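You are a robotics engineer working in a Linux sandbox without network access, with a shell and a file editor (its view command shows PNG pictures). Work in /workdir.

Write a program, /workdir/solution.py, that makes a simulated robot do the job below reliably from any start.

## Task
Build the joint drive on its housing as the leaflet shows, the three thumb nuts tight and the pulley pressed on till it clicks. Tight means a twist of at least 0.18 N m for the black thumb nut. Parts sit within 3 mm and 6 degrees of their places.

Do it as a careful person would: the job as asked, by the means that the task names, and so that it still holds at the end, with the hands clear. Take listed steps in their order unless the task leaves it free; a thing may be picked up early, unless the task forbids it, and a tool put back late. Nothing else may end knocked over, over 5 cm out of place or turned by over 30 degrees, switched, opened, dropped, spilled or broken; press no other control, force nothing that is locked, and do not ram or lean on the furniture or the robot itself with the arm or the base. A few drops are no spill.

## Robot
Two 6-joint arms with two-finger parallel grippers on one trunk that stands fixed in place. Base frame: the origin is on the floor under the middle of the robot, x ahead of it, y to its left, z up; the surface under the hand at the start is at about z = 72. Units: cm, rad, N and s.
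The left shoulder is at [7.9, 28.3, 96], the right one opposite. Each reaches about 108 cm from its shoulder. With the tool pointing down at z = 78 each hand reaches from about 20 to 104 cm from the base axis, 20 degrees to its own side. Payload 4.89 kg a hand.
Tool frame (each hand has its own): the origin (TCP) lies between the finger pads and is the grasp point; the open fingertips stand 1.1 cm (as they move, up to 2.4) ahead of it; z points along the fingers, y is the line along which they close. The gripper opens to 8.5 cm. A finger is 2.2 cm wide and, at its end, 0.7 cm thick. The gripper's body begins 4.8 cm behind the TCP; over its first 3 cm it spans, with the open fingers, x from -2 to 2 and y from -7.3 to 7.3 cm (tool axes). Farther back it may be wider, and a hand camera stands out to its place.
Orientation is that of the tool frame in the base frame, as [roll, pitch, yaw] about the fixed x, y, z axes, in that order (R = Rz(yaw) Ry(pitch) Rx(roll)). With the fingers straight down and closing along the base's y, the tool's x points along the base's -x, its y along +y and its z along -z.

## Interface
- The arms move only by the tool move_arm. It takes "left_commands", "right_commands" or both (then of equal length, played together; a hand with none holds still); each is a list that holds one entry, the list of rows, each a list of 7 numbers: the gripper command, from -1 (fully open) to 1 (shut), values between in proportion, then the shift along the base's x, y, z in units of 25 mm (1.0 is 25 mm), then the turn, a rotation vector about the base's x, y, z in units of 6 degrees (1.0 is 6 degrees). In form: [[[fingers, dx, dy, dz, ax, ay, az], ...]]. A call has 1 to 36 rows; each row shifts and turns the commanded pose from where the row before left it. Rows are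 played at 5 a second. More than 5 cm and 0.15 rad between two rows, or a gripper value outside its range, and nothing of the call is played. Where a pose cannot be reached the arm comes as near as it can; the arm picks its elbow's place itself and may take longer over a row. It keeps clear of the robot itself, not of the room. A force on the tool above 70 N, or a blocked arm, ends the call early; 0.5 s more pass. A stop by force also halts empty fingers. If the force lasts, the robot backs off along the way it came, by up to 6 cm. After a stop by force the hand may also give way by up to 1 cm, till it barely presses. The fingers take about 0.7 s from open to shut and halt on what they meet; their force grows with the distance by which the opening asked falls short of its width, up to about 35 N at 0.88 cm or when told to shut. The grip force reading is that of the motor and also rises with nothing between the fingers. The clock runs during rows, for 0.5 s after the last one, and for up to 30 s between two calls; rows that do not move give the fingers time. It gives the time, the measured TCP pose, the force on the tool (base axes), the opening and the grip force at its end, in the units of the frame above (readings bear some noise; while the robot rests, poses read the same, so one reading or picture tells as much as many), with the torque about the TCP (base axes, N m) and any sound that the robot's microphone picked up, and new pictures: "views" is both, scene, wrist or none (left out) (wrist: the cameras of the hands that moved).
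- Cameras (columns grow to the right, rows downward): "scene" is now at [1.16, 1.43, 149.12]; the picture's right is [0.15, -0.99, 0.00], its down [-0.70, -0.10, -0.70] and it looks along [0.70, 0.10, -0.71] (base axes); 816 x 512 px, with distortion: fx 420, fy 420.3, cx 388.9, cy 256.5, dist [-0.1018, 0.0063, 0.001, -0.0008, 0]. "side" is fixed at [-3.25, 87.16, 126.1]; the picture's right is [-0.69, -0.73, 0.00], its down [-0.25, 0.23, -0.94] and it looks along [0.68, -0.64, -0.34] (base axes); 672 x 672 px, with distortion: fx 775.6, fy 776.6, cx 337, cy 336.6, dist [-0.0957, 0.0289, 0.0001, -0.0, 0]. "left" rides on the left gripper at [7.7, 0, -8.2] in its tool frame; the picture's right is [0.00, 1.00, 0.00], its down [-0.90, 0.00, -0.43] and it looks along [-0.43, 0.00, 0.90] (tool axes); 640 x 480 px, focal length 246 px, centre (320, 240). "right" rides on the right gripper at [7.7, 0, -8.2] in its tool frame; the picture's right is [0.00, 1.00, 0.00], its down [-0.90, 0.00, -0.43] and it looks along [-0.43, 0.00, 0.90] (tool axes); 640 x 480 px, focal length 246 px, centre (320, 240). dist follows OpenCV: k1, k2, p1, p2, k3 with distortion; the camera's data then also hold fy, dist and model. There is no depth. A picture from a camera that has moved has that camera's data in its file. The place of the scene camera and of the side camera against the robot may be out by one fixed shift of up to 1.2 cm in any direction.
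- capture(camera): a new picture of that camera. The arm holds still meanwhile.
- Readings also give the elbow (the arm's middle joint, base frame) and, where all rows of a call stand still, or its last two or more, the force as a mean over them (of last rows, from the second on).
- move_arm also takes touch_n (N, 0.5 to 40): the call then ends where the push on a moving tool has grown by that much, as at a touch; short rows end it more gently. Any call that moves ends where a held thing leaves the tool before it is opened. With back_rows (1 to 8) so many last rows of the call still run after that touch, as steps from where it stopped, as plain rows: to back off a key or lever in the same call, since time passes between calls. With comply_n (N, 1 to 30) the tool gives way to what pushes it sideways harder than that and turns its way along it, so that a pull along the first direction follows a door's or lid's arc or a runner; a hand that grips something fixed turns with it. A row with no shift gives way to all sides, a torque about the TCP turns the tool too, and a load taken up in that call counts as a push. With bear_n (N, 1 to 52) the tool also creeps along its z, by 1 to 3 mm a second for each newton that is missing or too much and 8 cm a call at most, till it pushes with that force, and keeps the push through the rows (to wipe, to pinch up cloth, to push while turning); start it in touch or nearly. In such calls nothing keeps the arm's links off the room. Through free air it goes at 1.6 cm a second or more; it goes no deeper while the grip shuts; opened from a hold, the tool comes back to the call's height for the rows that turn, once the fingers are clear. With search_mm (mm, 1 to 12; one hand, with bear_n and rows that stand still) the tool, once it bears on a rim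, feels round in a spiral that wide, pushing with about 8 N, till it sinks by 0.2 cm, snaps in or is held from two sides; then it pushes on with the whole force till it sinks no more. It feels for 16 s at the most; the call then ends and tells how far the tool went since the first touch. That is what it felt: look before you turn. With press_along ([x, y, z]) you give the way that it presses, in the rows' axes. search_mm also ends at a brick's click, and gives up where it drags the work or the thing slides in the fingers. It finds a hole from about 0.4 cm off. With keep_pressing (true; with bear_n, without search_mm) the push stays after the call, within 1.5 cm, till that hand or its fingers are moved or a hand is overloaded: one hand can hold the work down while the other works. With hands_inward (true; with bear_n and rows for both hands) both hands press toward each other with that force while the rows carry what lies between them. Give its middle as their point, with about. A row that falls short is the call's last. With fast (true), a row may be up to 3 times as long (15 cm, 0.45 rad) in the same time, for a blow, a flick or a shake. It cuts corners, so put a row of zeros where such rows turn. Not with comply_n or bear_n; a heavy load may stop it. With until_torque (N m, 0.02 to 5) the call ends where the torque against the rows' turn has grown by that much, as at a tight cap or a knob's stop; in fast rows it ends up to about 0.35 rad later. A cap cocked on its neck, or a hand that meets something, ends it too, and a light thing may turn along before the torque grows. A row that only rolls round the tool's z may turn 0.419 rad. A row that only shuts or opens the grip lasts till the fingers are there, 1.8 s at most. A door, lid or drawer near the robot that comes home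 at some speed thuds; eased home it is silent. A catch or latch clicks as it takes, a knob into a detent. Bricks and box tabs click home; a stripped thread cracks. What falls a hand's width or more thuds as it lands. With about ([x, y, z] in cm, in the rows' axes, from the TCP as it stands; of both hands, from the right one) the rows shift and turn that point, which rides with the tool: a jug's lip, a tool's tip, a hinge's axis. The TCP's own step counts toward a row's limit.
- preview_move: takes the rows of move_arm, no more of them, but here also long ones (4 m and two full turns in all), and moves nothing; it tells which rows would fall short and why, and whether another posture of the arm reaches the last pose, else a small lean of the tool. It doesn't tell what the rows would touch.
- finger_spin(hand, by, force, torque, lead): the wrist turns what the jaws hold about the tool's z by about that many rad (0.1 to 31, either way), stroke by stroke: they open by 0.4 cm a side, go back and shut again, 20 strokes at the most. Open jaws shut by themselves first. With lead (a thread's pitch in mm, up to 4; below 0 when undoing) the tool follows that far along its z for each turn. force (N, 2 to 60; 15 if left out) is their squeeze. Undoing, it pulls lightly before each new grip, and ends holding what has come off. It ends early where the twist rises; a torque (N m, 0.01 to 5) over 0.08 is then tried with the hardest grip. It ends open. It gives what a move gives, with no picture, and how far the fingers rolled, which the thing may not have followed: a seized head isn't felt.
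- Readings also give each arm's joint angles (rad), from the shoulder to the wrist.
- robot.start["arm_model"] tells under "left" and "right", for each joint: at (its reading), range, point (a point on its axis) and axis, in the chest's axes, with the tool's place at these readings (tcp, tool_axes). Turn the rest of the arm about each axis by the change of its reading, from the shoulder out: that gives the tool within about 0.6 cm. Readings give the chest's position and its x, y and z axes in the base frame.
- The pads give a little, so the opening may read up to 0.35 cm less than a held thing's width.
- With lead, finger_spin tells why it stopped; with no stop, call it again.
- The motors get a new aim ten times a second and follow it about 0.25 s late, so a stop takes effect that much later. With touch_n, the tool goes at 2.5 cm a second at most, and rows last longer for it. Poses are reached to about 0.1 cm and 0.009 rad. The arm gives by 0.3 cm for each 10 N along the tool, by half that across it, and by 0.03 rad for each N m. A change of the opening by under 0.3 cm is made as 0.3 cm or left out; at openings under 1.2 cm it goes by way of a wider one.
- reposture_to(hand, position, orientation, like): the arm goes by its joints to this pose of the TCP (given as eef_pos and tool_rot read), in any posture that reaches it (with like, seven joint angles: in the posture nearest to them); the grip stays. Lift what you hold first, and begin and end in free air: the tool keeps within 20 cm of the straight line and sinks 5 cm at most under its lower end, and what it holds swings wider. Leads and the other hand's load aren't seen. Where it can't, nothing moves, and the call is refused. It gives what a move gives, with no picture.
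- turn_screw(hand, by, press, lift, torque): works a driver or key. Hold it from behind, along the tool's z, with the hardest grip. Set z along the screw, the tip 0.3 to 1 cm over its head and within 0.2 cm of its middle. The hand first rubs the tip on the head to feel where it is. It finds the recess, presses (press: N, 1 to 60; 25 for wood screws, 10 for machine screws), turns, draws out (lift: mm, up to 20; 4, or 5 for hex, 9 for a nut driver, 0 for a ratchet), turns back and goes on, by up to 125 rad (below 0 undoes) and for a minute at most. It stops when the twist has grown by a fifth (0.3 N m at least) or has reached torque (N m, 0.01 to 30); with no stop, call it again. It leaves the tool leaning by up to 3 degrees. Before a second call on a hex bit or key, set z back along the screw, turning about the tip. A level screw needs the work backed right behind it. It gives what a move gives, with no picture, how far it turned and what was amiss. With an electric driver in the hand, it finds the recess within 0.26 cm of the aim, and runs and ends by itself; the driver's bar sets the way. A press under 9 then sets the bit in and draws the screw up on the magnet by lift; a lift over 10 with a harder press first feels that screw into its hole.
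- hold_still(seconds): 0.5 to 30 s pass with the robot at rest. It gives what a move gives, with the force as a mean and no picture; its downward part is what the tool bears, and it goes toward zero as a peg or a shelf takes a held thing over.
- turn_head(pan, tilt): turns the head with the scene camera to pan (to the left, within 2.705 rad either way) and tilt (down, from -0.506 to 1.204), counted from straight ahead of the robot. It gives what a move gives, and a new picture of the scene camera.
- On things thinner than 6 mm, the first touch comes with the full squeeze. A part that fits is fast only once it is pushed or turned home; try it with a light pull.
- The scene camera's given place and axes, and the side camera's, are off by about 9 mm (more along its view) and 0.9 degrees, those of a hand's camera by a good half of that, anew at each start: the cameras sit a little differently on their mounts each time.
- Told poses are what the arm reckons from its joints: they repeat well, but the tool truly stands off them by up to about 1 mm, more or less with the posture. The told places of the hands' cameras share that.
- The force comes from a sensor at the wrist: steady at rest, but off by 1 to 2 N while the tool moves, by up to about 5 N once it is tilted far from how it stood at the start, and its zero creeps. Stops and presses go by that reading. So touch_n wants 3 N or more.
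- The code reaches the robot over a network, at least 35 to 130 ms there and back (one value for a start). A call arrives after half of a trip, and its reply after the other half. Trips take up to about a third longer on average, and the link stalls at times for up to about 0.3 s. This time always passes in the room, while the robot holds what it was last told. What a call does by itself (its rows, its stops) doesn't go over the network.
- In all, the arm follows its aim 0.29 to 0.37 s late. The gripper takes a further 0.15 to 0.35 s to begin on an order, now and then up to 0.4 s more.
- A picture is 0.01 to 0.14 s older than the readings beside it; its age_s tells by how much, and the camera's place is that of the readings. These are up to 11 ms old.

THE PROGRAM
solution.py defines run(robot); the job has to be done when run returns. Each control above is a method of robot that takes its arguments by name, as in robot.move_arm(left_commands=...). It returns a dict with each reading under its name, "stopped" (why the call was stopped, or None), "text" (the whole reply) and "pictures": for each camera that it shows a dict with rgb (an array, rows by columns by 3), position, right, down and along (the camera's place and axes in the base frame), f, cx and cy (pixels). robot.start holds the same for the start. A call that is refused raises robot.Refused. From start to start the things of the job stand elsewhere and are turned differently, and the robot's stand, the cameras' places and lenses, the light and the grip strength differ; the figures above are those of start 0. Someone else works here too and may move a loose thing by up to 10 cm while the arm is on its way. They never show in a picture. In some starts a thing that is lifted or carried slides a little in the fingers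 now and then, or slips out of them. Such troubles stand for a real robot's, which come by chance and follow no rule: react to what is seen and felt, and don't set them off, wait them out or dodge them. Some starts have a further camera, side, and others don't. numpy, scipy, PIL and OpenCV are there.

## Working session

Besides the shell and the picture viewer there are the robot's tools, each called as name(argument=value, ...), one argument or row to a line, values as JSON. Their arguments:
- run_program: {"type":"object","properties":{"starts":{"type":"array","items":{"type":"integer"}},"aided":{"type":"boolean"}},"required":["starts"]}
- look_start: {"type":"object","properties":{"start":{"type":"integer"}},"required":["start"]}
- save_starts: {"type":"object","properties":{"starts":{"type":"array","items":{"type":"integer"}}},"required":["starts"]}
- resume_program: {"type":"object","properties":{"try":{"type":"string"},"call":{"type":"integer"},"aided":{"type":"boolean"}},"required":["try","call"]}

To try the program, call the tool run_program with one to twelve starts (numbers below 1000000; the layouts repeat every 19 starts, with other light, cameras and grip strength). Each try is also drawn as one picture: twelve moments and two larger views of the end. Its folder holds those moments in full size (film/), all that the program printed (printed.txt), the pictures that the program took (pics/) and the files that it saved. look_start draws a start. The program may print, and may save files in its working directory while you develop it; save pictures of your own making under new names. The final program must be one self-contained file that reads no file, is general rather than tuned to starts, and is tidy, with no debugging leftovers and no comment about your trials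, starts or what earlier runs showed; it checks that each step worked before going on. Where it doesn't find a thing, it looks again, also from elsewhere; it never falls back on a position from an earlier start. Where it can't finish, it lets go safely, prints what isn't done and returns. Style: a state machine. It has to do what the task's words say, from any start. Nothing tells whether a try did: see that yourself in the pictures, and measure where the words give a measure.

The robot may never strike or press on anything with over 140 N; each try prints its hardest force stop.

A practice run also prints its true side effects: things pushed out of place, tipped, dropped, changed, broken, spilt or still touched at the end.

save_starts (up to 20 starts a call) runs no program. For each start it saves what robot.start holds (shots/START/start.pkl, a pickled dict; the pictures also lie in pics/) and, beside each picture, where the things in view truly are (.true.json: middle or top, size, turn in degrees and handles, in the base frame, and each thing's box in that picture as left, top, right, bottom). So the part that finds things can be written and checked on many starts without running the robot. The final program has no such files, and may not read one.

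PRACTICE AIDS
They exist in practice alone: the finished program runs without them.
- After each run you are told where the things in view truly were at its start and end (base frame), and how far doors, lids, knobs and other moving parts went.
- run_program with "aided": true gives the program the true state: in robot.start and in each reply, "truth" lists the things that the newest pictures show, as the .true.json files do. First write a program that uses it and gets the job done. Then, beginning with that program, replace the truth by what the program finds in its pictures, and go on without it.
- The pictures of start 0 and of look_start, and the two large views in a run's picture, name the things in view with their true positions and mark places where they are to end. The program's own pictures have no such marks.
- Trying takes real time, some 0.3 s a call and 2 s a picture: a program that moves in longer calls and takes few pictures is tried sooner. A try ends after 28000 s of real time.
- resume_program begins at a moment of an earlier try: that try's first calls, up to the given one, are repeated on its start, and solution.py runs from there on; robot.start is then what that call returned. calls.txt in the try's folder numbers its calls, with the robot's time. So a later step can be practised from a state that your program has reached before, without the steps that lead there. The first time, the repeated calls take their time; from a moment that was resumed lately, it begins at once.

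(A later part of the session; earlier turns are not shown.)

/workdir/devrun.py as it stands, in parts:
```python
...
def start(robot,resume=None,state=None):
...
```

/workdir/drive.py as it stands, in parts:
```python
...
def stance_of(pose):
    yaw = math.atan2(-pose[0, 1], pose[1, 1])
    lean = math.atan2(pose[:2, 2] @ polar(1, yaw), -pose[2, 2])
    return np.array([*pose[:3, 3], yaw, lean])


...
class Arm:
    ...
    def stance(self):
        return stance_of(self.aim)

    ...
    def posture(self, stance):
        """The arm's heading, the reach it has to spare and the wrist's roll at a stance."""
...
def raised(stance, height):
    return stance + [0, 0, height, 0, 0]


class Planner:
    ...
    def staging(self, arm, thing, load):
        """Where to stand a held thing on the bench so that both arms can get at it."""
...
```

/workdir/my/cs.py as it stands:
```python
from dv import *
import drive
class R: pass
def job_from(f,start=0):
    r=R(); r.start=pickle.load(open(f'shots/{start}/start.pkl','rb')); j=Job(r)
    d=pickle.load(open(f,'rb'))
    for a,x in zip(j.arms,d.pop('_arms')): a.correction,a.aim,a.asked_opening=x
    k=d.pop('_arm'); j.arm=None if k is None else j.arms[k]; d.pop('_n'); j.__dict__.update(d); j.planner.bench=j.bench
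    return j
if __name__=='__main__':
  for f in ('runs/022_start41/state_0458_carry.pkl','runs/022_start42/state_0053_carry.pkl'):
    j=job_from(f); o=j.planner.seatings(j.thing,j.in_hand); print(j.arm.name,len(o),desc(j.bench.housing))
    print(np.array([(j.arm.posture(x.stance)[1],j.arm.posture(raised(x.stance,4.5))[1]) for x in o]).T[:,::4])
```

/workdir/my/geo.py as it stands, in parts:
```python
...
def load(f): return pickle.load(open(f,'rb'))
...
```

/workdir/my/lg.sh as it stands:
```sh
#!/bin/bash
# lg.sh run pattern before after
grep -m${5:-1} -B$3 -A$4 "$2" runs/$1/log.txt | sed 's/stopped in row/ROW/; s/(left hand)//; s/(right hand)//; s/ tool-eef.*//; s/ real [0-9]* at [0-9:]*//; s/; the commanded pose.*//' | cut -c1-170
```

run_program(
  starts=[3,6,10,11,13,20,23,43],
  aided=true,
)

```text
start 3: the program ran to its end; ended at 570 s after 314 calls; force stops 0; side effects: drive nut on the floor; picture: runs/024_start3/film.png
truly, at the start (base frame, cm): drive housing middle [70.1, -7.2, 76.6], turned 85.0 degrees; brass cam middle [99.5, -24.9, 72.5], turned 46.0 degrees; ball bearing middle [90.5, -21.1, 72.5], turned -32.0 degrees; orange lobed disc middle [80.4, -27.5, 73.1], turned 158.0 degrees; steel pin middle [64.5, 22.0, 73.2], turned -23.0 degrees; steel pin middle [93.2, 29.5, 73.2], turned -156.0 degrees; steel pin middle [81.5, 25.3, 73.2], turned -160.0 degrees; steel pin middle [81.3, 5.3, 73.2], turned -64.0 degrees; steel pin middle [88.4, -6.7, 73.2], turned -133.0 degrees; steel pin middle [71.1, 5.3, 73.2], turned -144.0 degrees; steel pin middle [64.4, 15.9, 73.2], turned 75.0 degrees; blue output flange middle [105.3, -37.5, 74.1], turned -59.0 degrees; white cover middle [92.7, 15.8, 72.9], turned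 -22.0 degrees; black thumb nut middle [96.6, -19.2, 73.0], turned 69.0 degrees; black thumb nut middle [92.2, -2.1, 73.0], turned 34.0 degrees; black thumb nut middle [70.3, -19.0, 73.0], turned 123.0 degrees
truly, at the end (base frame, cm): drive housing middle [70.1, -7.2, 76.6], turned 85.0 degrees; brass cam middle [99.5, -24.9, 72.5], turned 46.0 degrees; ball bearing middle [90.5, -21.1, 72.5], turned -32.0 degrees; orange lobed disc middle [80.4, -27.5, 73.1], turned 158.0 degrees; steel pin middle [64.5, 22.0, 73.2], turned -23.0 degrees; steel pin middle [93.2, 29.5, 73.2], turned -156.0 degrees; steel pin middle [67.1, 12.8, 72.5], turned -117.0 degrees; steel pin middle [81.3, 5.3, 73.2], turned -64.0 degrees; steel pin middle [88.4, -6.7, 73.2], turned -133.0 degrees; steel pin middle [71.1, 5.3, 73.2], turned -144.0 degrees; steel pin middle [64.4, 15.9, 73.2], turned 75.0 degrees; blue output flange middle [105.3, -37.5, 74.1], turned -59.0 degrees; white cover middle [92.7, 15.8, 72.9], turned -22.0 degrees; black thumb nut middle [65.3, -9.5, 73.2], turned 175.0 degrees; black thumb nut middle [69.9, 21.9, 73.0], turned -50.0 degrees; red pulley middle [81.0, -17.1, 72.8], turned -124.0 degrees
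 job.run()
         ~~~~~~~^^
  File "/workdir/drive.py", line 1274, in run
    state = state()
  File "/workdir/devrun.py", line 49, in g
    return fn(self)
  File "/workdir/drive.py", line 1384, in survey
    self.views.append((arm, arm.look()))
                            ~~~~~~~~^^
  File "/workdir/devrun.py", line 34, in mylook
    v=look(arm); ok,png=cv2.imencode('.jpg' if False else '.png',R.pic['rgb'].astype(np.uint8)); name=job.thing.shape.name.replace(' ','') if job.thing else 'none'
  File "/workdir/drive.py", line 958, in look
    picture = self.robot.capture(camera=self.name)["pictures"][self.name]
              ~~~~~~~~~~~~~~~~~~^^^^^^^^^^^^^^^^^^
  File "/workdir/devrun.py", line 14, in f
    if s.n>MAXCALLS or time.time()-s.t0>MAXREAL: raise RuntimeError('dev limit')
                                                 ^^^^^^^^^^^^^^^^^^^^^^^^^^^^^^^
RuntimeError: dev limit

t 569.8 real 801 calls 314 | drop nut [61] | setback: not found: flange | leaning nut -> leaning nut [61] | leaning nut -> nut [] | drop nut [] | drop nut [61] | setback: not found: nut | setback: not found: flange, nut | drop pin [90] | setback: not found: nut | setback: not found: nut | cannot take lying pin | drop nut [90, 90] | setback: not found: nut | setback: not found: nut

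start 6: the program ran to its end; ended at 499 s after 294 calls; force stops 0; side effects: none; picture: runs/024_start6/film.png
truly, at the start (base frame, cm): drive housing middle [82.6, -15.3, 76.6], turned -45.0 degrees; brass cam middle [80.9, 10.8, 72.5], turned -95.0 degrees; ball bearing middle [65.5, 4.8, 72.5], turned 22.0 degrees; orange lobed disc middle [94.0, -34.1, 73.1], turned -117.0 degrees; steel pin middle [87.3, 11.2, 73.2], turned 61.0 degrees; steel pin middle [76.8, 5.0, 73.2], turned -121.0 degrees; steel pin middle [74.2, 33.9, 73.2], turned 138.0 degrees; steel pin middle [82.7, 5.2, 73.2], turned 147.0 degrees; steel pin middle [61.9, 21.4, 73.2], turned -146.0 degrees; steel pin middle [61.0, -4.2, 73.2], turned -16.0 degrees; steel pin middle [74.3, 8.1, 73.2], turned 72.0 degrees; blue output flange middle [67.2, -36.2, 74.1], turned 174.0 degrees; white cover middle [84.3, 26.7, 72.9], turned 127.0 degrees; black thumb nut middle [70.9, -27.0, 73.0], turned 92.0 degrees; black thumb nut middle [68.2, -18.5, 73.0], turned -4.0 degrees; black thumb nut middle [77.6, -40.9, 73.0], turned -114.0 degrees
truly, at the end (base frame, cm): drive housing middle [77.7, -10.2, 76.6], turned -68.0 degrees; brass cam middle [80.9, 10.8, 72.5], turned -95.0 degrees; ball bearing middle [65.5, 4.8, 72.5], turned 22.0 degrees; orange lobed disc middle [94.0, -34.1, 73.1], turned -117.0 degrees; steel pin middle [87.3, 11.2, 73.2], turned 61.0 degrees; steel pin middle [76.8, 5.0, 73.2], turned -121.0 degrees; steel pin middle [74.2, 33.9, 73.2], turned 138.0 degrees; steel pin middle [82.7, 5.2, 73.2], turned 147.0 degrees; steel pin middle [61.9, 21.4, 73.2], turned -146.0 degrees; steel pin middle [61.0, -4.2, 73.2], turned -16.0 degrees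; steel pin middle [74.3, 8.1, 73.2], turned 72.0 degrees; blue output flange middle [67.2, -36.2, 74.1], turned 174.0 degrees; white cover middle [84.3, 26.7, 72.9], turned 127.0 degrees; black thumb nut middle [70.9, -27.0, 73.0], turned 92.0 degrees; black thumb nut middle [63.1, -13.6, 73.2], turned -66.0 degrees; black thumb nut middle [62.0, -21.9, 73.0], turned -113.0 degrees
t 498.8 real 731 calls 294 | setback: not found: pin | drop nut [] | drop nut [90] | lying nut -> lying nut [90] | lying nut -> lying nut [90] | lying nut -> lying nut [90] | lying nut -> lying nut [90] | lying nut -> lying nut [90] | lying nut -> lying nut [90] | lying nut -> lying nut [90] | lying nut -> lying nut [90] | lying nut -> lying nut [90] | lying nut -> lying nut [90] | lying nut -> lying nut [90] | lying nut -> lying nut [90] | lying nut -> lying nut [90] | lying nut -> lying nut [90] | lying nut -> lying nut [90] | lying nut -> lying nut [90] | not done: mounting nut, nut; tightening 3 nuts

start 10: the program ran to its end; ended at 570 s after 304 calls; force stops 0; side effects: drive nut on the floor; picture: runs/024_start10/film.png
truly, at the start (base frame, cm): drive housing middle [64.9, -6.1, 76.6], turned 31.0 degrees; brass cam middle [90.6, -22.2, 72.5], turned -102.0 degrees; ball bearing middle [97.1, -46.2, 72.5], turned -49.0 degrees; orange lobed disc middle [98.5, -31.7, 73.1], turned 170.0 degrees; steel pin middle [75.7, 1.0, 73.2], turned 110.0 degrees; steel pin middle [86.2, -5.8, 73.2], turned -63.0 degrees; steel pin middle [95.3, -7.1, 73.2], turned -75.0 degrees; steel pin middle [85.9, 4.4, 73.2], turned 58.0 degrees; steel pin middle [68.8, -16.8, 73.2], turned -27.0 degrees; steel pin middle [77.0, -7.8, 73.2], turned -160.0 degrees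; steel pin middle [73.1, 22.5, 73.2], turned -133.0 degrees; blue output flange middle [68.7, -36.4, 74.1], turned -20.0 degrees; white cover middle [88.0, 19.6, 72.9], turned -163.0 degrees; black thumb nut middle [81.7, -23.3, 73.0], turned -112.0 degrees; black thumb nut middle [82.3, -18.4, 73.0], turned 164.0 degrees; black thumb nut middle [91.1, -15.1, 73.0], turned 125.0 degrees
truly, at the end (base frame, cm): drive housing middle [64.9, -6.1, 76.6], turned 31.0 degrees; brass cam middle [90.6, -22.2, 72.5], turned -102.0 degrees; ball bearing middle [97.1, -46.2, 72.5], turned -49.0 degrees; orange lobed disc middle [98.5, -31.7, 73.1], turned 170.0 degrees; steel pin middle [75.7, 1.0, 73.2], turned 110.0 degrees; steel pin middle [86.2, -5.8, 73.2], turned -63.0 degrees; steel pin middle [95.3, -7.1, 73.2], turned -75.0 degrees; steel pin middle [85.9, 4.4, 73.2], turned 58.0 degrees; steel pin middle [69.6, -19.5, 73.2], turned -11.0 degrees; steel pin middle [77.0, -7.8, 73.2], turned -160.0 degrees; steel pin middle [73.1, 22.5, 73.2], turned -133.0 degrees; blue output flange middle [68.7, -36.4, 74.1], turned -20.0 degrees; white cover middle [88.0, 19.6, 72.9], turned -163.0 degrees; black thumb nut middle [81.7, -23.3, 73.0], turned -112.0 degrees; black thumb nut middle [-43.6, -157.9, 1.2], turned 39.0 degrees; black thumb nut middle [63.5, -20.1, 73.0], turned 143.0 degrees
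 job.run()
         ~~~~~~~^^
  File "/workdir/drive.py", line 1274, in run
    state = state()
  File "/workdir/devrun.py", line 49, in g
    return fn(self)
  File "/workdir/drive.py", line 1384, in survey
    self.views.append((arm, arm.look()))
                            ~~~~~~~~^^
  File "/workdir/devrun.py", line 34, in mylook
    v=look(arm); ok,png=cv2.imencode('.jpg' if False else '.png',R.pic['rgb'].astype(np.uint8)); name=job.thing.shape.name.replace(' ','') if job.thing else 'none'
  File "/workdir/drive.py", line 958, in look
    picture = self.robot.capture(camera=self.name)["pictures"][self.name]
              ~~~~~~~~~~~~~~~~~~^^^^^^^^^^^^^^^^^^
  File "/workdir/devrun.py", line 14, in f
    if s.n>MAXCALLS or time.time()-s.t0>MAXREAL: raise RuntimeError('dev limit')
                                                 ^^^^^^^^^^^^^^^^^^^^^^^^^^^^^^^
RuntimeError: dev limit

t 569.8 real 800 calls 304 | drop nut [] | setback: not found: bearing | setback: not found: pulley | drop nut [] | drop nut [] | drop pin [90] | setback: not found: pulley | lying pin -> pin [] | drop nut [90] | setback: not found: nut | setback: not found: bearing | drop nut [90]

start 11: the program ran to its end; ended at 569 s after 306 calls; force stops 0; side effects: none; picture: runs/024_start11/film.png
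truly, at the start (base frame, cm): drive housing middle [71.5, 16.8, 76.6], turned 0.0 degrees; brass cam middle [85.8, 20.8, 72.5], turned -74.0 degrees; ball bearing middle [83.6, 0.9, 72.5], turned -115.0 degrees; orange lobed disc middle [62.4, 1.0, 73.1], turned 38.0 degrees; steel pin middle [70.3, 29.7, 73.2], turned 136.0 degrees; steel pin middle [58.6, 24.7, 73.2], turned 20.0 degrees; steel pin middle [68.7, 43.2, 73.2], turned 1.0 degrees; steel pin middle [82.6, 42.0, 73.2], turned 97.0 degrees; steel pin middle [53.5, 28.7, 73.2], turned -118.0 degrees; steel pin middle [60.3, 12.6, 73.2], turned -86.0 degrees; steel pin middle [80.7, 8.0, 73.2], turned 96.0 degrees; blue output flange middle [60.4, -27.8, 74.1], turned 169.0 degrees; white cover middle [80.0, 31.6, 72.9], turned -65.0 degrees; black thumb nut middle [82.0, 12.6, 73.0], turned -120.0 degrees; black thumb nut middle [83.0, -5.3, 73.0], turned -171.0 degrees; black thumb nut middle [76.4, -4.5, 73.0], turned -16.0 degrees
truly, at the end (base frame, cm): drive housing middle [71.5, 16.8, 76.6], turned 0.0 degrees; brass cam middle [85.8, 20.8, 72.5], turned -74.0 degrees; ball bearing middle [83.6, 0.9, 72.5], turned -115.0 degrees; orange lobed disc middle [62.4, 1.0, 73.1], turned 38.0 degrees; steel pin middle [70.3, 29.7, 73.2], turned 136.0 degrees; steel pin middle [58.6, 24.7, 73.2], turned 20.0 degrees; steel pin middle [68.7, 43.2, 73.2], turned 1.0 degrees; steel pin middle [82.6, 42.0, 73.2], turned 97.0 degrees; steel pin middle [53.5, 28.7, 73.2], turned -118.0 degrees; steel pin middle [60.3, 12.6, 73.2], turned -86.0 degrees; steel pin middle [79.0, 6.3, 72.5], turned 101.0 degrees; blue output flange middle [60.4, -27.8, 74.1], turned 170.0 degrees; white cover middle [80.0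, 31.6, 72.9], turned -65.0 degrees; black thumb nut middle [69.7, 2.2, 73.0], turned 179.0 degrees; black thumb nut middle [65.1, -19.6, 73.0], turned 158.0 degrees; black thumb nut middle [76.4, -4.6, 73.0], turned -16.0 degrees
eturn fn(self)
  File "/workdir/drive.py", line 1482, in pick
    arm.set_fingers(0)
    ~~~~~~~~~~~~~~~^^^
  File "/workdir/drive.py", line 955, in set_fingers
    return self.move(opening=opening, rest=1)
           ~~~~~~~~~^^^^^^^^^^^^^^^^^^^^^^^^^
  File "/workdir/drive.py", line 912, in move
    stopped = self.play(path[first:first + 36], options)
  File "/workdir/drive.py", line 922, in play
    reply = self.call("move_arm", **{f"{self.name}_commands": [np.array(rows).tolist()]}, **options)
  File "/workdir/drive.py", line 897, in call
    self.reading = getattr(self.robot, control)(**arguments)
                   ~~~~~~~~~~~~~~~~~~~~~~~~~~~~^^^^^^^^^^^^^
  File "/workdir/devrun.py", line 14, in f
    if s.n>MAXCALLS or time.time()-s.t0>MAXREAL: raise RuntimeError('dev limit')
                                                 ^^^^^^^^^^^^^^^^^^^^^^^^^^^^^^^
RuntimeError: dev limit

t 569.1 real 801 calls 306 | drop nut [] | drop nut [180] | setback: not found: pin | upturned nut -> lying nut [90] | lying nut -> nut [] | drop nut [61] | leaning nut -> nut [] | drop pin [90] | lying pin -> pin [180] | drop nut [180] | setback: not found: pin | drop nut [180] | drop pin [90]

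start 13: the program ran to its end; ended at 571 s after 313 calls; force stops 0; side effects: none; picture: runs/024_start13/film.png
truly, at the start (base frame, cm): drive housing middle [77.9, 7.6, 76.6], turned -96.0 degrees; brass cam middle [66.6, 23.5, 72.5], turned 148.0 degrees; ball bearing middle [87.4, -5.1, 72.5], turned -83.0 degrees; orange lobed disc middle [77.6, -5.3, 73.1], turned 31.0 degrees; steel pin middle [87.0, 9.1, 73.2], turned 59.0 degrees; steel pin middle [68.4, 18.8, 73.2], turned 9.0 degrees; steel pin middle [62.6, 20.0, 73.2], turned -58.0 degrees; steel pin middle [65.7, 38.8, 73.2], turned -29.0 degrees; steel pin middle [60.5, 8.5, 73.2], turned -19.0 degrees; steel pin middle [64.8, 12.3, 73.2], turned -89.0 degrees; steel pin middle [91.0, 37.9, 73.2], turned 25.0 degrees; blue output flange middle [88.2, -21.2, 74.1], turned -22.0 degrees; white cover middle [87.4, 25.4, 72.9], turned 117.0 degrees; black thumb nut middle [75.8, 18.0, 73.0], turned -72.0 degrees; black thumb nut middle [71.9, -27.9, 73.0], turned 75.0 degrees; black thumb nut middle [65.5, -27.3, 73.0], turned -120.0 degrees
truly, at the end (base frame, cm): drive housing middle [77.9, 7.6, 76.6], turned -96.0 degrees; brass cam middle [66.6, 23.5, 72.5], turned 148.0 degrees; ball bearing middle [87.4, -5.1, 72.5], turned -83.0 degrees; orange lobed disc middle [77.6, -5.3, 73.1], turned 31.0 degrees; steel pin middle [87.0, 9.1, 73.2], turned 59.0 degrees; steel pin middle [68.4, 18.8, 73.2], turned 9.0 degrees; steel pin middle [62.6, 20.0, 73.2], turned -58.0 degrees; steel pin middle [65.7, 38.8, 73.2], turned -29.0 degrees; steel pin middle [68.0, -4.5, 73.2], turned 99.0 degrees; steel pin middle [64.8, 12.3, 73.2], turned -89.0 degrees; steel pin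 middle [62.0, 7.5, 73.2], turned 37.0 degrees; blue output flange middle [88.2, -21.2, 74.1], turned -22.0 degrees; white cover middle [87.4, 25.4, 72.9], turned 117.0 degrees; black thumb nut middle [62.1, 3.5, 73.0], turned 0.0 degrees; black thumb nut middle [63.5, -14.6, 73.0], turned 66.0 degrees; black thumb nut middle [62.1, -27.0, 73.0], turned -23.0 degrees
 job.run()
         ~~~~~~~^^
  File "/workdir/drive.py", line 1274, in run
    state = state()
  File "/workdir/devrun.py", line 49, in g
    return fn(self)
  File "/workdir/drive.py", line 1384, in survey
    self.views.append((arm, arm.look()))
                            ~~~~~~~~^^
  File "/workdir/devrun.py", line 34, in mylook
    v=look(arm); ok,png=cv2.imencode('.jpg' if False else '.png',R.pic['rgb'].astype(np.uint8)); name=job.thing.shape.name.replace(' ','') if job.thing else 'none'
  File "/workdir/drive.py", line 958, in look
    picture = self.robot.capture(camera=self.name)["pictures"][self.name]
              ~~~~~~~~~~~~~~~~~~^^^^^^^^^^^^^^^^^^
  File "/workdir/devrun.py", line 14, in f
    if s.n>MAXCALLS or time.time()-s.t0>MAXREAL: raise RuntimeError('dev limit')
                                                 ^^^^^^^^^^^^^^^^^^^^^^^^^^^^^^^
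RuntimeError: dev limit

t 570.9 real 802 calls 313 | drop nut [] | drop nut [] | setback: not found: pin | drop nut [61] | leaning nut -> nut [] | drop pin [90] | cannot take lying pin | drop nut [90] | drop nut [90] | drop pin [90, 90] | lying pin -> pin [180, 90] | lying pin -> pin [180] | drop nut [180] | drop nut [180]

start 20: the program ran to its end; ended at 560 s after 302 calls; force stops 0; side effects: none; picture: runs/024_start20/film.png
truly, at the start (base frame, cm): drive housing middle [76.9, -1.6, 76.6], turned 38.0 degrees; brass cam middle [83.3, -34.8, 72.5], turned -82.0 degrees; ball bearing middle [86.8, -26.1, 72.5], turned -133.0 degrees; orange lobed disc middle [68.1, -24.7, 73.1], turned -106.0 degrees; steel pin middle [57.3, -14.4, 73.2], turned 21.0 degrees; steel pin middle [90.4, 5.1, 73.2], turned 107.0 degrees; steel pin middle [88.7, -7.8, 73.2], turned 138.0 degrees; steel pin middle [73.5, -12.4, 73.2], turned -82.0 degrees; steel pin middle [64.6, -7.1, 73.2], turned 102.0 degrees; steel pin middle [72.2, 20.2, 73.2], turned 92.0 degrees; steel pin middle [71.9, -17.9, 73.2], turned -143.0 degrees; blue output flange middle [63.6, -37.2, 74.1], turned 178.0 degrees; white cover middle [84.5, 21.8, 72.9], turned 29.0 degrees; black thumb nut middle [55.2, -30.7, 73.0], turned -104.0 degrees; black thumb nut middle [59.3, -44.1, 73.0], turned 80.0 degrees; black thumb nut middle [88.9, -20.1, 73.0], turned -12.0 degrees
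truly, at the end (base frame, cm): drive housing middle [76.9, -1.6, 76.6], turned 38.0 degrees; brass cam middle [83.3, -34.8, 72.5], turned -82.0 degrees; ball bearing middle [86.8, -26.1, 72.5], turned -133.0 degrees; orange lobed disc middle [68.1, -24.7, 73.1], turned -106.0 degrees; steel pin middle [57.3, -14.4, 73.2], turned 21.0 degrees; steel pin middle [90.4, 5.1, 73.2], turned 107.0 degrees; steel pin middle [88.7, -7.8, 73.2], turned 138.0 degrees; steel pin middle [73.5, -12.4, 73.2], turned -82.0 degrees; steel pin middle [64.6, -7.1, 73.2], turned 102.0 degrees; steel pin middle [74.1, 9.6, 72.5], turned -137.0 degrees; steel pin middle [68.0, -13.3, 73.2], turned -54.0 degrees; blue output flange middle [63.6, -37.2, 74.1], turned 178.0 degrees; white cover middle [84.5, 21.8, 72.9], turned 29.0 degrees; black thumb nut middle [62.1, 1.3, 73.0], turned -90.0 degrees; black thumb nut middle [57.5, -5.5, 73.0], turned 135.0 degrees; black thumb nut middle [64.9, -18.8, 73.0], turned 137.0 degrees
ive.py", line 1274, in run
    state = state()
  File "/workdir/devrun.py", line 49, in g
    return fn(self)
  File "/workdir/drive.py", line 1478, in pick
    arm.move(grasp.stance, step=0.5, touch_n=6)
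    ~~~~~~~~^^^^^^^^^^^^^^^^^^^^^^^^^^^^^^^^^^^
  File "/workdir/drive.py", line 912, in move
    stopped = self.play(path[first:first + 36], options)
  File "/workdir/drive.py", line 922, in play
    reply = self.call("move_arm", **{f"{self.name}_commands": [np.array(rows).tolist()]}, **options)
  File "/workdir/drive.py", line 897, in call
    self.reading = getattr(self.robot, control)(**arguments)
                   ~~~~~~~~~~~~~~~~~~~~~~~~~~~~^^^^^^^^^^^^^
  File "/workdir/devrun.py", line 14, in f
    if s.n>MAXCALLS or time.time()-s.t0>MAXREAL: raise RuntimeError('dev limit')
                                                 ^^^^^^^^^^^^^^^^^^^^^^^^^^^^^^^
RuntimeError: dev limit

t 560.0 real 802 calls 302 | drop nut [180] | upturned nut -> lying nut [90] | lying nut -> nut [] | drop nut [] | setback: not found: nut | drop nut [] | drop pin [90] | cannot take lying pin | drop nut [90] | drop nut [90] | drop pin [90, 90] | setback: the pin isn't between the fingers | lying pin -> pin [90, 180]

start 23: the program ran to its end; ended at 574 s after 311 calls; force stops 0; side effects: none; picture: runs/024_start23/film.png
truly, at the start (base frame, cm): drive housing middle [81.7, 5.5, 76.6], turned -88.0 degrees; brass cam middle [78.5, 15.5, 72.5], turned -52.0 degrees; ball bearing middle [68.5, 23.8, 72.5], turned -5.0 degrees; orange lobed disc middle [94.0, -17.9, 73.1], turned 141.0 degrees; steel pin middle [70.3, 16.1, 73.2], turned 164.0 degrees; steel pin middle [73.9, 16.6, 73.2], turned 64.0 degrees; steel pin middle [96.8, 25.0, 73.2], turned 118.0 degrees; steel pin middle [63.7, 5.9, 73.2], turned -4.0 degrees; steel pin middle [74.1, 19.4, 73.2], turned -71.0 degrees; steel pin middle [65.8, 31.0, 73.2], turned -33.0 degrees; steel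 pin middle [66.5, 19.3, 73.2], turned 93.0 degrees; blue output flange middle [77.9, -9.5, 74.1], turned 20.0 degrees; white cover middle [86.3, 45.8, 72.9], turned 2.0 degrees; black thumb nut middle [84.0, 17.9, 73.0], turned -79.0 degrees; black thumb nut middle [97.1, -5.7, 73.0], turned -7.0 degrees; black thumb nut middle [91.5, 21.9, 73.0], turned -146.0 degrees
truly, at the end (base frame, cm): drive housing middle [81.7, 5.5, 76.6], turned -88.0 degrees; brass cam middle [78.5, 15.5, 72.5], turned -52.0 degrees; ball bearing middle [68.5, 23.8, 72.5], turned -5.0 degrees; orange lobed disc middle [94.0, -17.9, 73.1], turned 141.0 degrees; steel pin middle [70.3, 16.1, 73.2], turned 164.0 degrees; steel pin middle [73.9, 16.6, 73.2], turned 64.0 degrees; steel pin middle [96.8, 25.0, 73.2], turned 118.0 degrees; steel pin middle [66.5, 11.9, 73.2], turned 104.0 degrees; steel pin middle [74.1, 19.4, 73.2], turned -71.0 degrees; steel pin middle [65.8, 31.0, 73.2], turned -33.0 degrees; steel pin middle [66.5, 19.3, 73.2], turned 93.0 degrees; blue output flange middle [77.9, -9.5, 74.1], turned 20.0 degrees; white cover middle [86.3, 45.8, 72.9], turned 2.0 degrees; black thumb nut middle [68.3, -21.3, 73.2], turned -113.0 degrees; black thumb nut middle [97.1, -5.7, 73.0], turned -7.0 degrees; black thumb nut middle [68.2, -4.6, 73.0], turned -90.0 degrees
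 job.run()
         ~~~~~~~^^
  File "/workdir/drive.py", line 1274, in run
    state = state()
  File "/workdir/devrun.py", line 49, in g
    return fn(self)
  File "/workdir/drive.py", line 1384, in survey
    self.views.append((arm, arm.look()))
                            ~~~~~~~~^^
  File "/workdir/devrun.py", line 34, in mylook
    v=look(arm); ok,png=cv2.imencode('.jpg' if False else '.png',R.pic['rgb'].astype(np.uint8)); name=job.thing.shape.name.replace(' ','') if job.thing else 'none'
  File "/workdir/drive.py", line 958, in look
    picture = self.robot.capture(camera=self.name)["pictures"][self.name]
              ~~~~~~~~~~~~~~~~~~^^^^^^^^^^^^^^^^^^
  File "/workdir/devrun.py", line 14, in f
    if s.n>MAXCALLS or time.time()-s.t0>MAXREAL: raise RuntimeError('dev limit')
                                                 ^^^^^^^^^^^^^^^^^^^^^^^^^^^^^^^
RuntimeError: dev limit

t 573.8 real 801 calls 311 | drop nut [61] | leaning nut -> nut [] | drop nut [] | drop nut [90] | lying nut -> nut [] | drop pin [90] | lying pin -> pin [180] | drop nut [180] | drop nut [180, 180] | setback: the lying nut didn't get to its spot | upturned nut -> lying nut [180, 180] | upturned nut -> lying nut [180, 90] | setback: no free spot for the nut | lying nut -> nut [180, 90] | setback: no free spot for the nut | lying nut -> nut [180, 90]

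start 43: the program ran to its end; ended at 563 s after 305 calls; force stops 0; side effects: none; picture: runs/024_start43/film.png
truly, at the start (base frame, cm): drive housing middle [74.9, 10.0, 76.6], turned -90.0 degrees; brass cam middle [54.3, -18.4, 72.5], turned 40.0 degrees; ball bearing middle [81.3, -2.2, 72.5], turned 94.0 degrees; orange lobed disc middle [90.3, 17.0, 73.1], turned 114.0 degrees; steel pin middle [67.8, 43.7, 73.2], turned 86.0 degrees; steel pin middle [87.8, 25.1, 73.2], turned 92.0 degrees; steel pin middle [76.2, 0.0, 73.2], turned -139.0 degrees; steel pin middle [65.3, 15.8, 73.2], turned 172.0 degrees; steel pin middle [73.6, 26.3, 73.2], turned -117.0 degrees; steel pin middle [70.0, 18.6, 73.2], turned 36.0 degrees; steel pin middle [79.0, 26.5, 73.2], turned 71.0 degrees; blue output flange middle [84.9, -19.0, 74.1], turned 47.0 degrees; white cover middle [80.5, 36.4, 72.9], turned -74.0 degrees; black thumb nut middle [64.5, -3.3, 73.0], turned -82.0 degrees; black thumb nut middle [89.2, 6.3, 73.0], turned 83.0 degrees; black thumb nut middle [73.7, -32.8, 73.0], turned -26.0 degrees
truly, at the end (base frame, cm): drive housing middle [74.9, 10.0, 76.6], turned -90.0 degrees; brass cam middle [54.3, -18.4, 72.5], turned 40.0 degrees; ball bearing middle [81.3, -2.2, 72.5], turned 94.0 degrees; orange lobed disc middle [90.3, 17.0, 73.1], turned 114.0 degrees; steel pin middle [67.8, 43.7, 73.2], turned 86.0 degrees; steel pin middle [87.8, 25.1, 73.2], turned 92.0 degrees; steel pin middle [68.0, -5.9, 73.2], turned 153.0 degrees; steel pin middle [65.3, 15.8, 73.2], turned 172.0 degrees; steel pin middle [73.6, 26.3, 73.2], turned -117.0 degrees; steel pin middle [70.0, 18.6, 73.2], turned 36.0 degrees; steel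 pin middle [79.0, 26.5, 73.2], turned 71.0 degrees; blue output flange middle [84.9, -19.0, 74.1], turned 47.0 degrees; white cover middle [80.5, 36.4, 72.9], turned -74.0 degrees; black thumb nut middle [61.9, -18.1, 73.0], turned -67.0 degrees; black thumb nut middle [71.0, -18.1, 73.0], turned -68.0 degrees; black thumb nut middle [62.0, -32.7, 73.0], turned -16.0 degrees
                     ~~~~~~~~~~~^^^^^^^^^^^^^^^^^^^^^^^^^^^^^^^^^^
  File "/workdir/drive.py", line 1311, in travel
    if arm.move(*route, opening=opening, step=4.7, rest=1) == "out of reach":
       ~~~~~~~~^^^^^^^^^^^^^^^^^^^^^^^^^^^^^^^^^^^^^^^^^^^
  File "/workdir/drive.py", line 912, in move
    stopped = self.play(path[first:first + 36], options)
  File "/workdir/drive.py", line 922, in play
    reply = self.call("move_arm", **{f"{self.name}_commands": [np.array(rows).tolist()]}, **options)
  File "/workdir/drive.py", line 897, in call
    self.reading = getattr(self.robot, control)(**arguments)
                   ~~~~~~~~~~~~~~~~~~~~~~~~~~~~^^^^^^^^^^^^^
  File "/workdir/devrun.py", line 14, in f
    if s.n>MAXCALLS or time.time()-s.t0>MAXREAL: raise RuntimeError('dev limit')
                                                 ^^^^^^^^^^^^^^^^^^^^^^^^^^^^^^^
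RuntimeError: dev limit

t 562.8 real 803 calls 305 | drop nut [180] | upturned nut -> lying nut [90] | lying nut -> nut [] | setback: the nut isn't between the fingers | drop nut [180] | upturned nut -> lying nut [90] | lying nut -> nut [] | drop nut [90] | setback: no free spot for the nut | lying nut -> nut [90] | lying nut -> nut [] | drop pin [90] | lying pin -> pin [180] | setback: no view of the nut | drop nut [180]
```

```bash
cd /workdir && my/lg.sh 024_start23 "didn't get to its spot" 6 0; my/lg.sh 024_start43 "no view" 8 0;  my/lg.sh 024_start20 "isn't between" 9 0; my/lg.sh 024_start43 "isn't between" 9 0; for r in 3 13 20; do my/lg.sh 024_start$r "cannot take" 4 0; done;  my/lg.sh 024_start6 "lying nut -> lying" 0 16
```

```text
    > held upturned nut [0.42 0.   2.79] 0.46 -0.01 2.76 y130.4 0.49
== set_down (after call 235) upturned nut
  #236 t441.1 l n23  [68.33, -22.92, 77.45] yaw 9.0 F [0.5, -0.5, 0.1] T 0.01 w 2.4 left hand out of reach, approached as far as the arm can: row 12 (row 12: joint 3 at i
  #237 t442.0 l n11  [68.18, -22.62, 77.28] yaw 12.0 F [0.7, -0.5, -0.3] T 0.0 w 2.4 left hand out of reach, approached as far as the arm can: row 1 (row 1: joint 3 at it
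  #238 t443.3 l n1  [68.17, -22.62, 77.29] yaw 12.0 F [0.4, -0.3, 0.0] T 0.01 w 3.21 
  #239 t444.9 l n5  [68.09, -22.5, 80.12] yaw 12.0 F [0.7, -0.3, 0.1] T 0.01 w 3.21 left hand out of reach, approached as far as the arm can: row 4 (row 4: joint 3 at its
PRINT setback: the lying nut didn't get to its spot
  #255 t479.9 l n10 {'touch_n': 5} [67.24, -7.94, 74.61] yaw -112.2 F [-1.7, 1.6, 3.5] T -0.24 w 1.0 
  #256 t481.0 l n1  [67.25, -7.91, 74.51] yaw -112.2 F [-2.0, 1.5, 1.3] T -0.26 w 1.88 
  #257 t482.8 l n4  [67.24, -7.91, 76.99] yaw -112.2 F [-1.5, 0.9, 0.5] T -0.21 w 1.88 
PRINT lying pin -> pin [180]
== choose (after call 258) lying pin
== look (after call 258) nut
  #259 t485.5 l n17  [69.02, -10.54, 80.03] yaw -97.4 F [-1.2, 0.7, 0.7] T -0.1 w 8.52 left hand out of reach, approached as far as the arm can: row 4 (row 4: joint 3 at 
  #260 t486.7 l n12  [69.01, -10.62, 79.99] yaw -96.8 F [-1.2, 1.2, 0.8] T -0.12 w 8.52 left hand out of reach, approached as far as the arm can: row 1 (row 1: joint 3 at
PRINT setback: no view of the nut
    > top lying pin [74.04  9.46] 74.11 9.56 72.05 y130.5 0.44
    > top pin [74.04  9.46] 74.60 9.35 72.05 y138.2 0.55
    > still nut [62.21  1.32] 62.19 1.34 72.05 y1.3 0.99
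== pick (after call 266) pin
  #267 t497.1 l n14  [74.67, 9.25, 78.03] yaw -26.7 F [0.5, 0.3, -0.1] T 0.02 w 2.84 
  #268 t498.8 l n5 {'touch_n': 6} [74.67, 9.26, 75.87] yaw -26.7 F [0.6, 0.7, 0.0] T 0.0 w 2.84 
  #269 t500.1 l n1  [74.67, 9.25, 75.87] yaw -26.7 F [0.7, 0.6, 0.1] T 0.0 w 0.0 
  #270 t501.3 l n1  [74.67, 9.25, 75.87] yaw -26.7 F [0.5, 0.3, 0.4] T 0.0 w 1.28 
  #271 t502.6 l n3  [74.66, 9.27, 78.05] yaw -26.7 F [0.1, 0.4, -0.8] T -0.01 w 1.28 
PRINT setback: the pin isn't between the fingers
    0085_look_nut.vw
    > top nut [ 73.67 -32.73] 73.71 -32.70 72.07 y19.6 0.98
    > still nut [ 71. -18.] 70.92 -17.93 72.07 y138.1 0.54
== pick (after call 85) nut
  #86 t172.8 r n11  [73.71, -32.6, 77.66] yaw -2.8 F [1.1, -0.2, 0.1] T 0.02 w 4.2 
  #87 t174.5 r n5 {'touch_n': 6} [73.71, -32.58, 75.36] yaw -2.7 F [0.4, 0.1, 0.4] T 0.02 w 4.2 
  #88 t176.1 r n1  [73.71, -32.58, 75.36] yaw -2.7 F [0.3, 0.2, 0.2] T 0.02 w 0.0 
  #89 t177.4 r n1  [73.71, -32.66, 75.34] yaw -2.7 F [0.4, 0.3, -0.2] T 0.02 w 1.28 
  #90 t178.7 r n3  [73.68, -32.65, 77.66] yaw -2.7 F [0.8, -0.2, -0.6] T 0.02 w 1.28 
PRINT setback: the nut isn't between the fingers
    > lying pin [107.6 -15.8] 107.54 -14.37 72.10 y90.5 0.20
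    > pin [107.6 -15.8] 107.60 -15.80 72.10 y0.0 0.00
    > lying pin [107.4 -25.8] 107.39 -25.91 72.10 y88.5 0.53
== choose (after call 259) pin
PRINT cannot take lying pin
    > pin [83.  10.6] 82.62 9.93 72.06 y0.0 0.23
    > lying pin [83.  10.6] 81.68 9.89 72.06 y143.6 0.09
    > lying pin [64.   4.2] 63.91 4.41 72.06 y77.1 0.66
== choose (after call 171) pin
PRINT cannot take lying pin
    > pin [83.8 -3.2] 83.07 -2.61 72.05 y0.0 0.28
    > lying pin [83.8 -3.2] 82.97 -2.45 72.05 y70.5 0.34
    > lying pin [99.4 13.4] 99.03 14.28 72.05 y85.9 0.57
== choose (after call 183) pin
PRINT cannot take lying pin
PRINT lying nut -> lying nut [90]
== choose (after call 126) lying nut
== look (after call 126) lying nut
  #127 t240.3 r n9  [70.99, -15.4, 79.63] yaw -14.5 F [-0.5, -0.1, 0.1] T 0.02 w 8.52 
    0128_look_lyingnut.vw
    > top lying nut [ 63.5 -13.5] 63.42 -13.61 72.07 y19.3 0.61
    > still nut [ 70.88 -27.02] 70.89 -27.04 72.07 y3.4 0.95
    > still nut [ 61.91 -21.98] 61.95 -22.00 72.07 y22.5 0.85
== pick (after call 128) lying nut
  #129 t243.2 r n8  [63.4, -13.64, 78.02] yaw 19.3 F [-0.1, -0.2, -0.4] T 0.01 w 4.23 
  #130 t245.3 r n7 {'touch_n': 6} [63.41, -13.64, 74.55] yaw 19.3 F [0.5, -0.3, -0.1] T 0.01 w 4.23 
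  #131 t246.6 r n1  [63.41, -13.64, 74.54] yaw 19.3 F [0.5, -0.4, -0.1] T 0.0 w 2.4 
    0132_pick_lyingnut.vw
    > held lying nut [-0.04  0.    2.5 ] -0.06 -0.01 2.49 y179.3 0.60
== set_down (after call 132) lying nut
  #133 t248.2 r n4  [63.42, -13.53, 75.8] yaw 21.6 F [0.4, -0.2, -0.6] T -0.01 w 2.4 
  #134 t250.7 r n10 {'touch_n': 5} [63.44, -13.53, 74.5] yaw 21.6 F [0.0, 0.1, -0.1] T -0.01 w 2.4 ROW 9 : TOUCH
```

```bash
cd /workdir && grep -h -o "out of reach, approached.*" runs/02[234]*/log.txt | sed 's/row [0-9]*//g' | cut -c1-260 | sort | uniq -c | sort -rn | head; python - <<'E'
import pickle,numpy as np
s=pickle.load(open('shots/0/start.pkl','rb')); m=s['arm_model']['left']
for k in range(7): print(k,m['at'][k],m['range'][k],m['point'][k],m['axis'][k])
print(m['tcp'],m['tool_axes'])
E
grep -n "#23[67] " runs/024_start23/log.txt | cut -c1-90; grep -n "^23[5-7]\|^ *23[5-7]" runs/024_start23/calls.txt | cut -c1-200
```

```text
      4 out of reach, approached as far as the arm can:  (: joint 3 at its end (1 is at the shoulder); short by 1.1 cm and 0.0 rad)
      2 out of reach, approached as far as the arm can:  (: joint 3 at its end (1 is at the shoulder); short by 3.1 cm and 0.017 rad)
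      2 out of reach, approached as far as the arm can:  (: joint 3 at its end (1 is at the shoulder); short by 2.0 cm and 0.0 rad)
      1 out of reach, approached as far as the arm can:  (: joint 3 at its end (1 is at the shoulder); short by 3.7 cm and 0.0 rad)
      1 out of reach, approached as far as the arm can:  (: joint 3 at its end (1 is at the shoulder); short by 3.5 cm and 0.0 rad)
      1 out of reach, approached as far as the arm can:  (: joint 3 at its end (1 is at the shoulder); short by 2.3 cm and 0.0 rad)
      1 out of reach, approached as far as the arm can:  (: joint 3 at its end (1 is at the shoulder); short by 2.1 cm and 0.0 rad) | heard: thud
      1 out of reach, approached as far as the arm can:  (: joint 3 at its end (1 is at the shoulder); short by 1.9 cm and 0.0 rad)
      1 out of reach, approached as far as the arm can:  (: joint 3 at its end (1 is at the shoulder); short by 1.5 cm and 0.035 rad)
      1 out of reach, approached as far as the arm can:  (: joint 3 at its end (1 is at the shoulder); short by 1.3 cm and 0.035 rad)
0 -0.14032 [-2.96706, 2.96706] [6.0, 42.0, 0.0] [0.0, 0.0, -1.0]
1 0.21607 [-1.65806, 1.95477] [7.93, 28.34, 0.0] [-0.1398, 0.9902, 0.0]
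2 0.0 [0.0, 0.0] [7.93, 28.34, 0.0] [0.0, 0.0, 0.0]
3 1.55456 [0.03491, 2.86234] [15.12, 42.58, 41.51] [-0.1398, 0.9902, 0.0]
4 1.76994 [-1.15192, 4.76475] [53.16, 47.95, 33.73] [0.1398, -0.9902, 0.0]
5 1.57097 [-2.96706, 2.96706] [54.94, 35.38, 33.73] [0.9902, 0.1398, -0.0007]
6 -0.14032 [-3.05433, 3.05433] [64.83, 36.77, 23.73] [0.0007, 0.0, 1.0]
[64.82, 36.77, 9.52] [[-1.0, 0.0002, 0.0007], [0.0002, 1.0, 0.0], [-0.0007, 0.0, -1.0]]
470:  #236 t441.1 l n23  [68.33, -22.92, 77.45] yaw 9.0 F [0.5, -0.5, 0.1] T 0.01 w 2.4 le
471:  #237 t442.0 l n11  [68.18, -22.62, 77.28] yaw 12.0 F [0.7, -0.5, -0.3] T 0.0 w 2.4 l
235:235 437.7 s capture
236:236 441.1 s move_arm
237:237 442.0 s move_arm
```

```bash
cd /workdir && ls runs/024_start23/state_023* runs/024_start43/state_025*; cat > my/t5.py <<'E'
from cs import *
j=job_from('runs/024_start23/state_0235_set_down.pkl',4); a=j.arm
st=j.planner.staging(a,j.thing,j.load); print(st.stance,a.posture(st.stance),a.posture(raised(st.stance,1.2)),a.base,a.span,a.wrist_link,a.tool_length,a.side_step)
print(a.posture(np.array([68.18,-22.62,77.28,np.radians(12),st.stance[4]])))
for f in sorted(glob.glob('runs/024_start23/*.vw')):
    n=int(os.path.basename(f)[:4])
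    if 233<n<243: d=load(f); print(f,stance_of(d['pose']))
E
python my/t5.py; sed -n 470,472p runs/024_start23/log.txt | cut -c1-330
```

```text
runs/024_start23/state_0235_set_down.pkl
runs/024_start43/state_0253_set_down.pkl
runs/024_start43/state_0258_choose.pkl
[ 68.754 -19.18   74.523   1.177  -0.957] (-0.384619571903221, np.float64(10.026039799915111), -1.555397223214728) (-0.384619571903221, np.float64(10.140050226389974), -1.555397223214728) [ 6.01 42.   96.  ] 81.70611358401064 9.995143 24.201135 -13.390089
(-0.5062571924079549, np.float64(-12.136190352558373), -0.4644897374973633)
runs/024_start23/0235_pick_upturnednut.vw [ 68.13  -26.83   74.62   -0.859   0.613]
  #236 t441.1 l n23  [68.33, -22.92, 77.45] yaw 9.0 F [0.5, -0.5, 0.1] T 0.01 w 2.4 left hand out of reach, approached as far as the arm can: row 12 (row 12: joint 3 at its end (1 is at the shoulder); short by 0.3 cm and 0.122 rad)
  #237 t442.0 l n11  [68.18, -22.62, 77.28] yaw 12.0 F [0.7, -0.5, -0.3] T 0.0 w 2.4 left hand out of reach, approached as far as the arm can: row 1 (row 1: joint 3 at its end (1 is at the shoulder); short by 0.2 cm and 0.07 rad)
  #238 t443.3 l n1  [68.17, -22.62, 77.29] yaw 12.0 F [0.4, -0.3, 0.0] T 0.01 w 3.21 
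```

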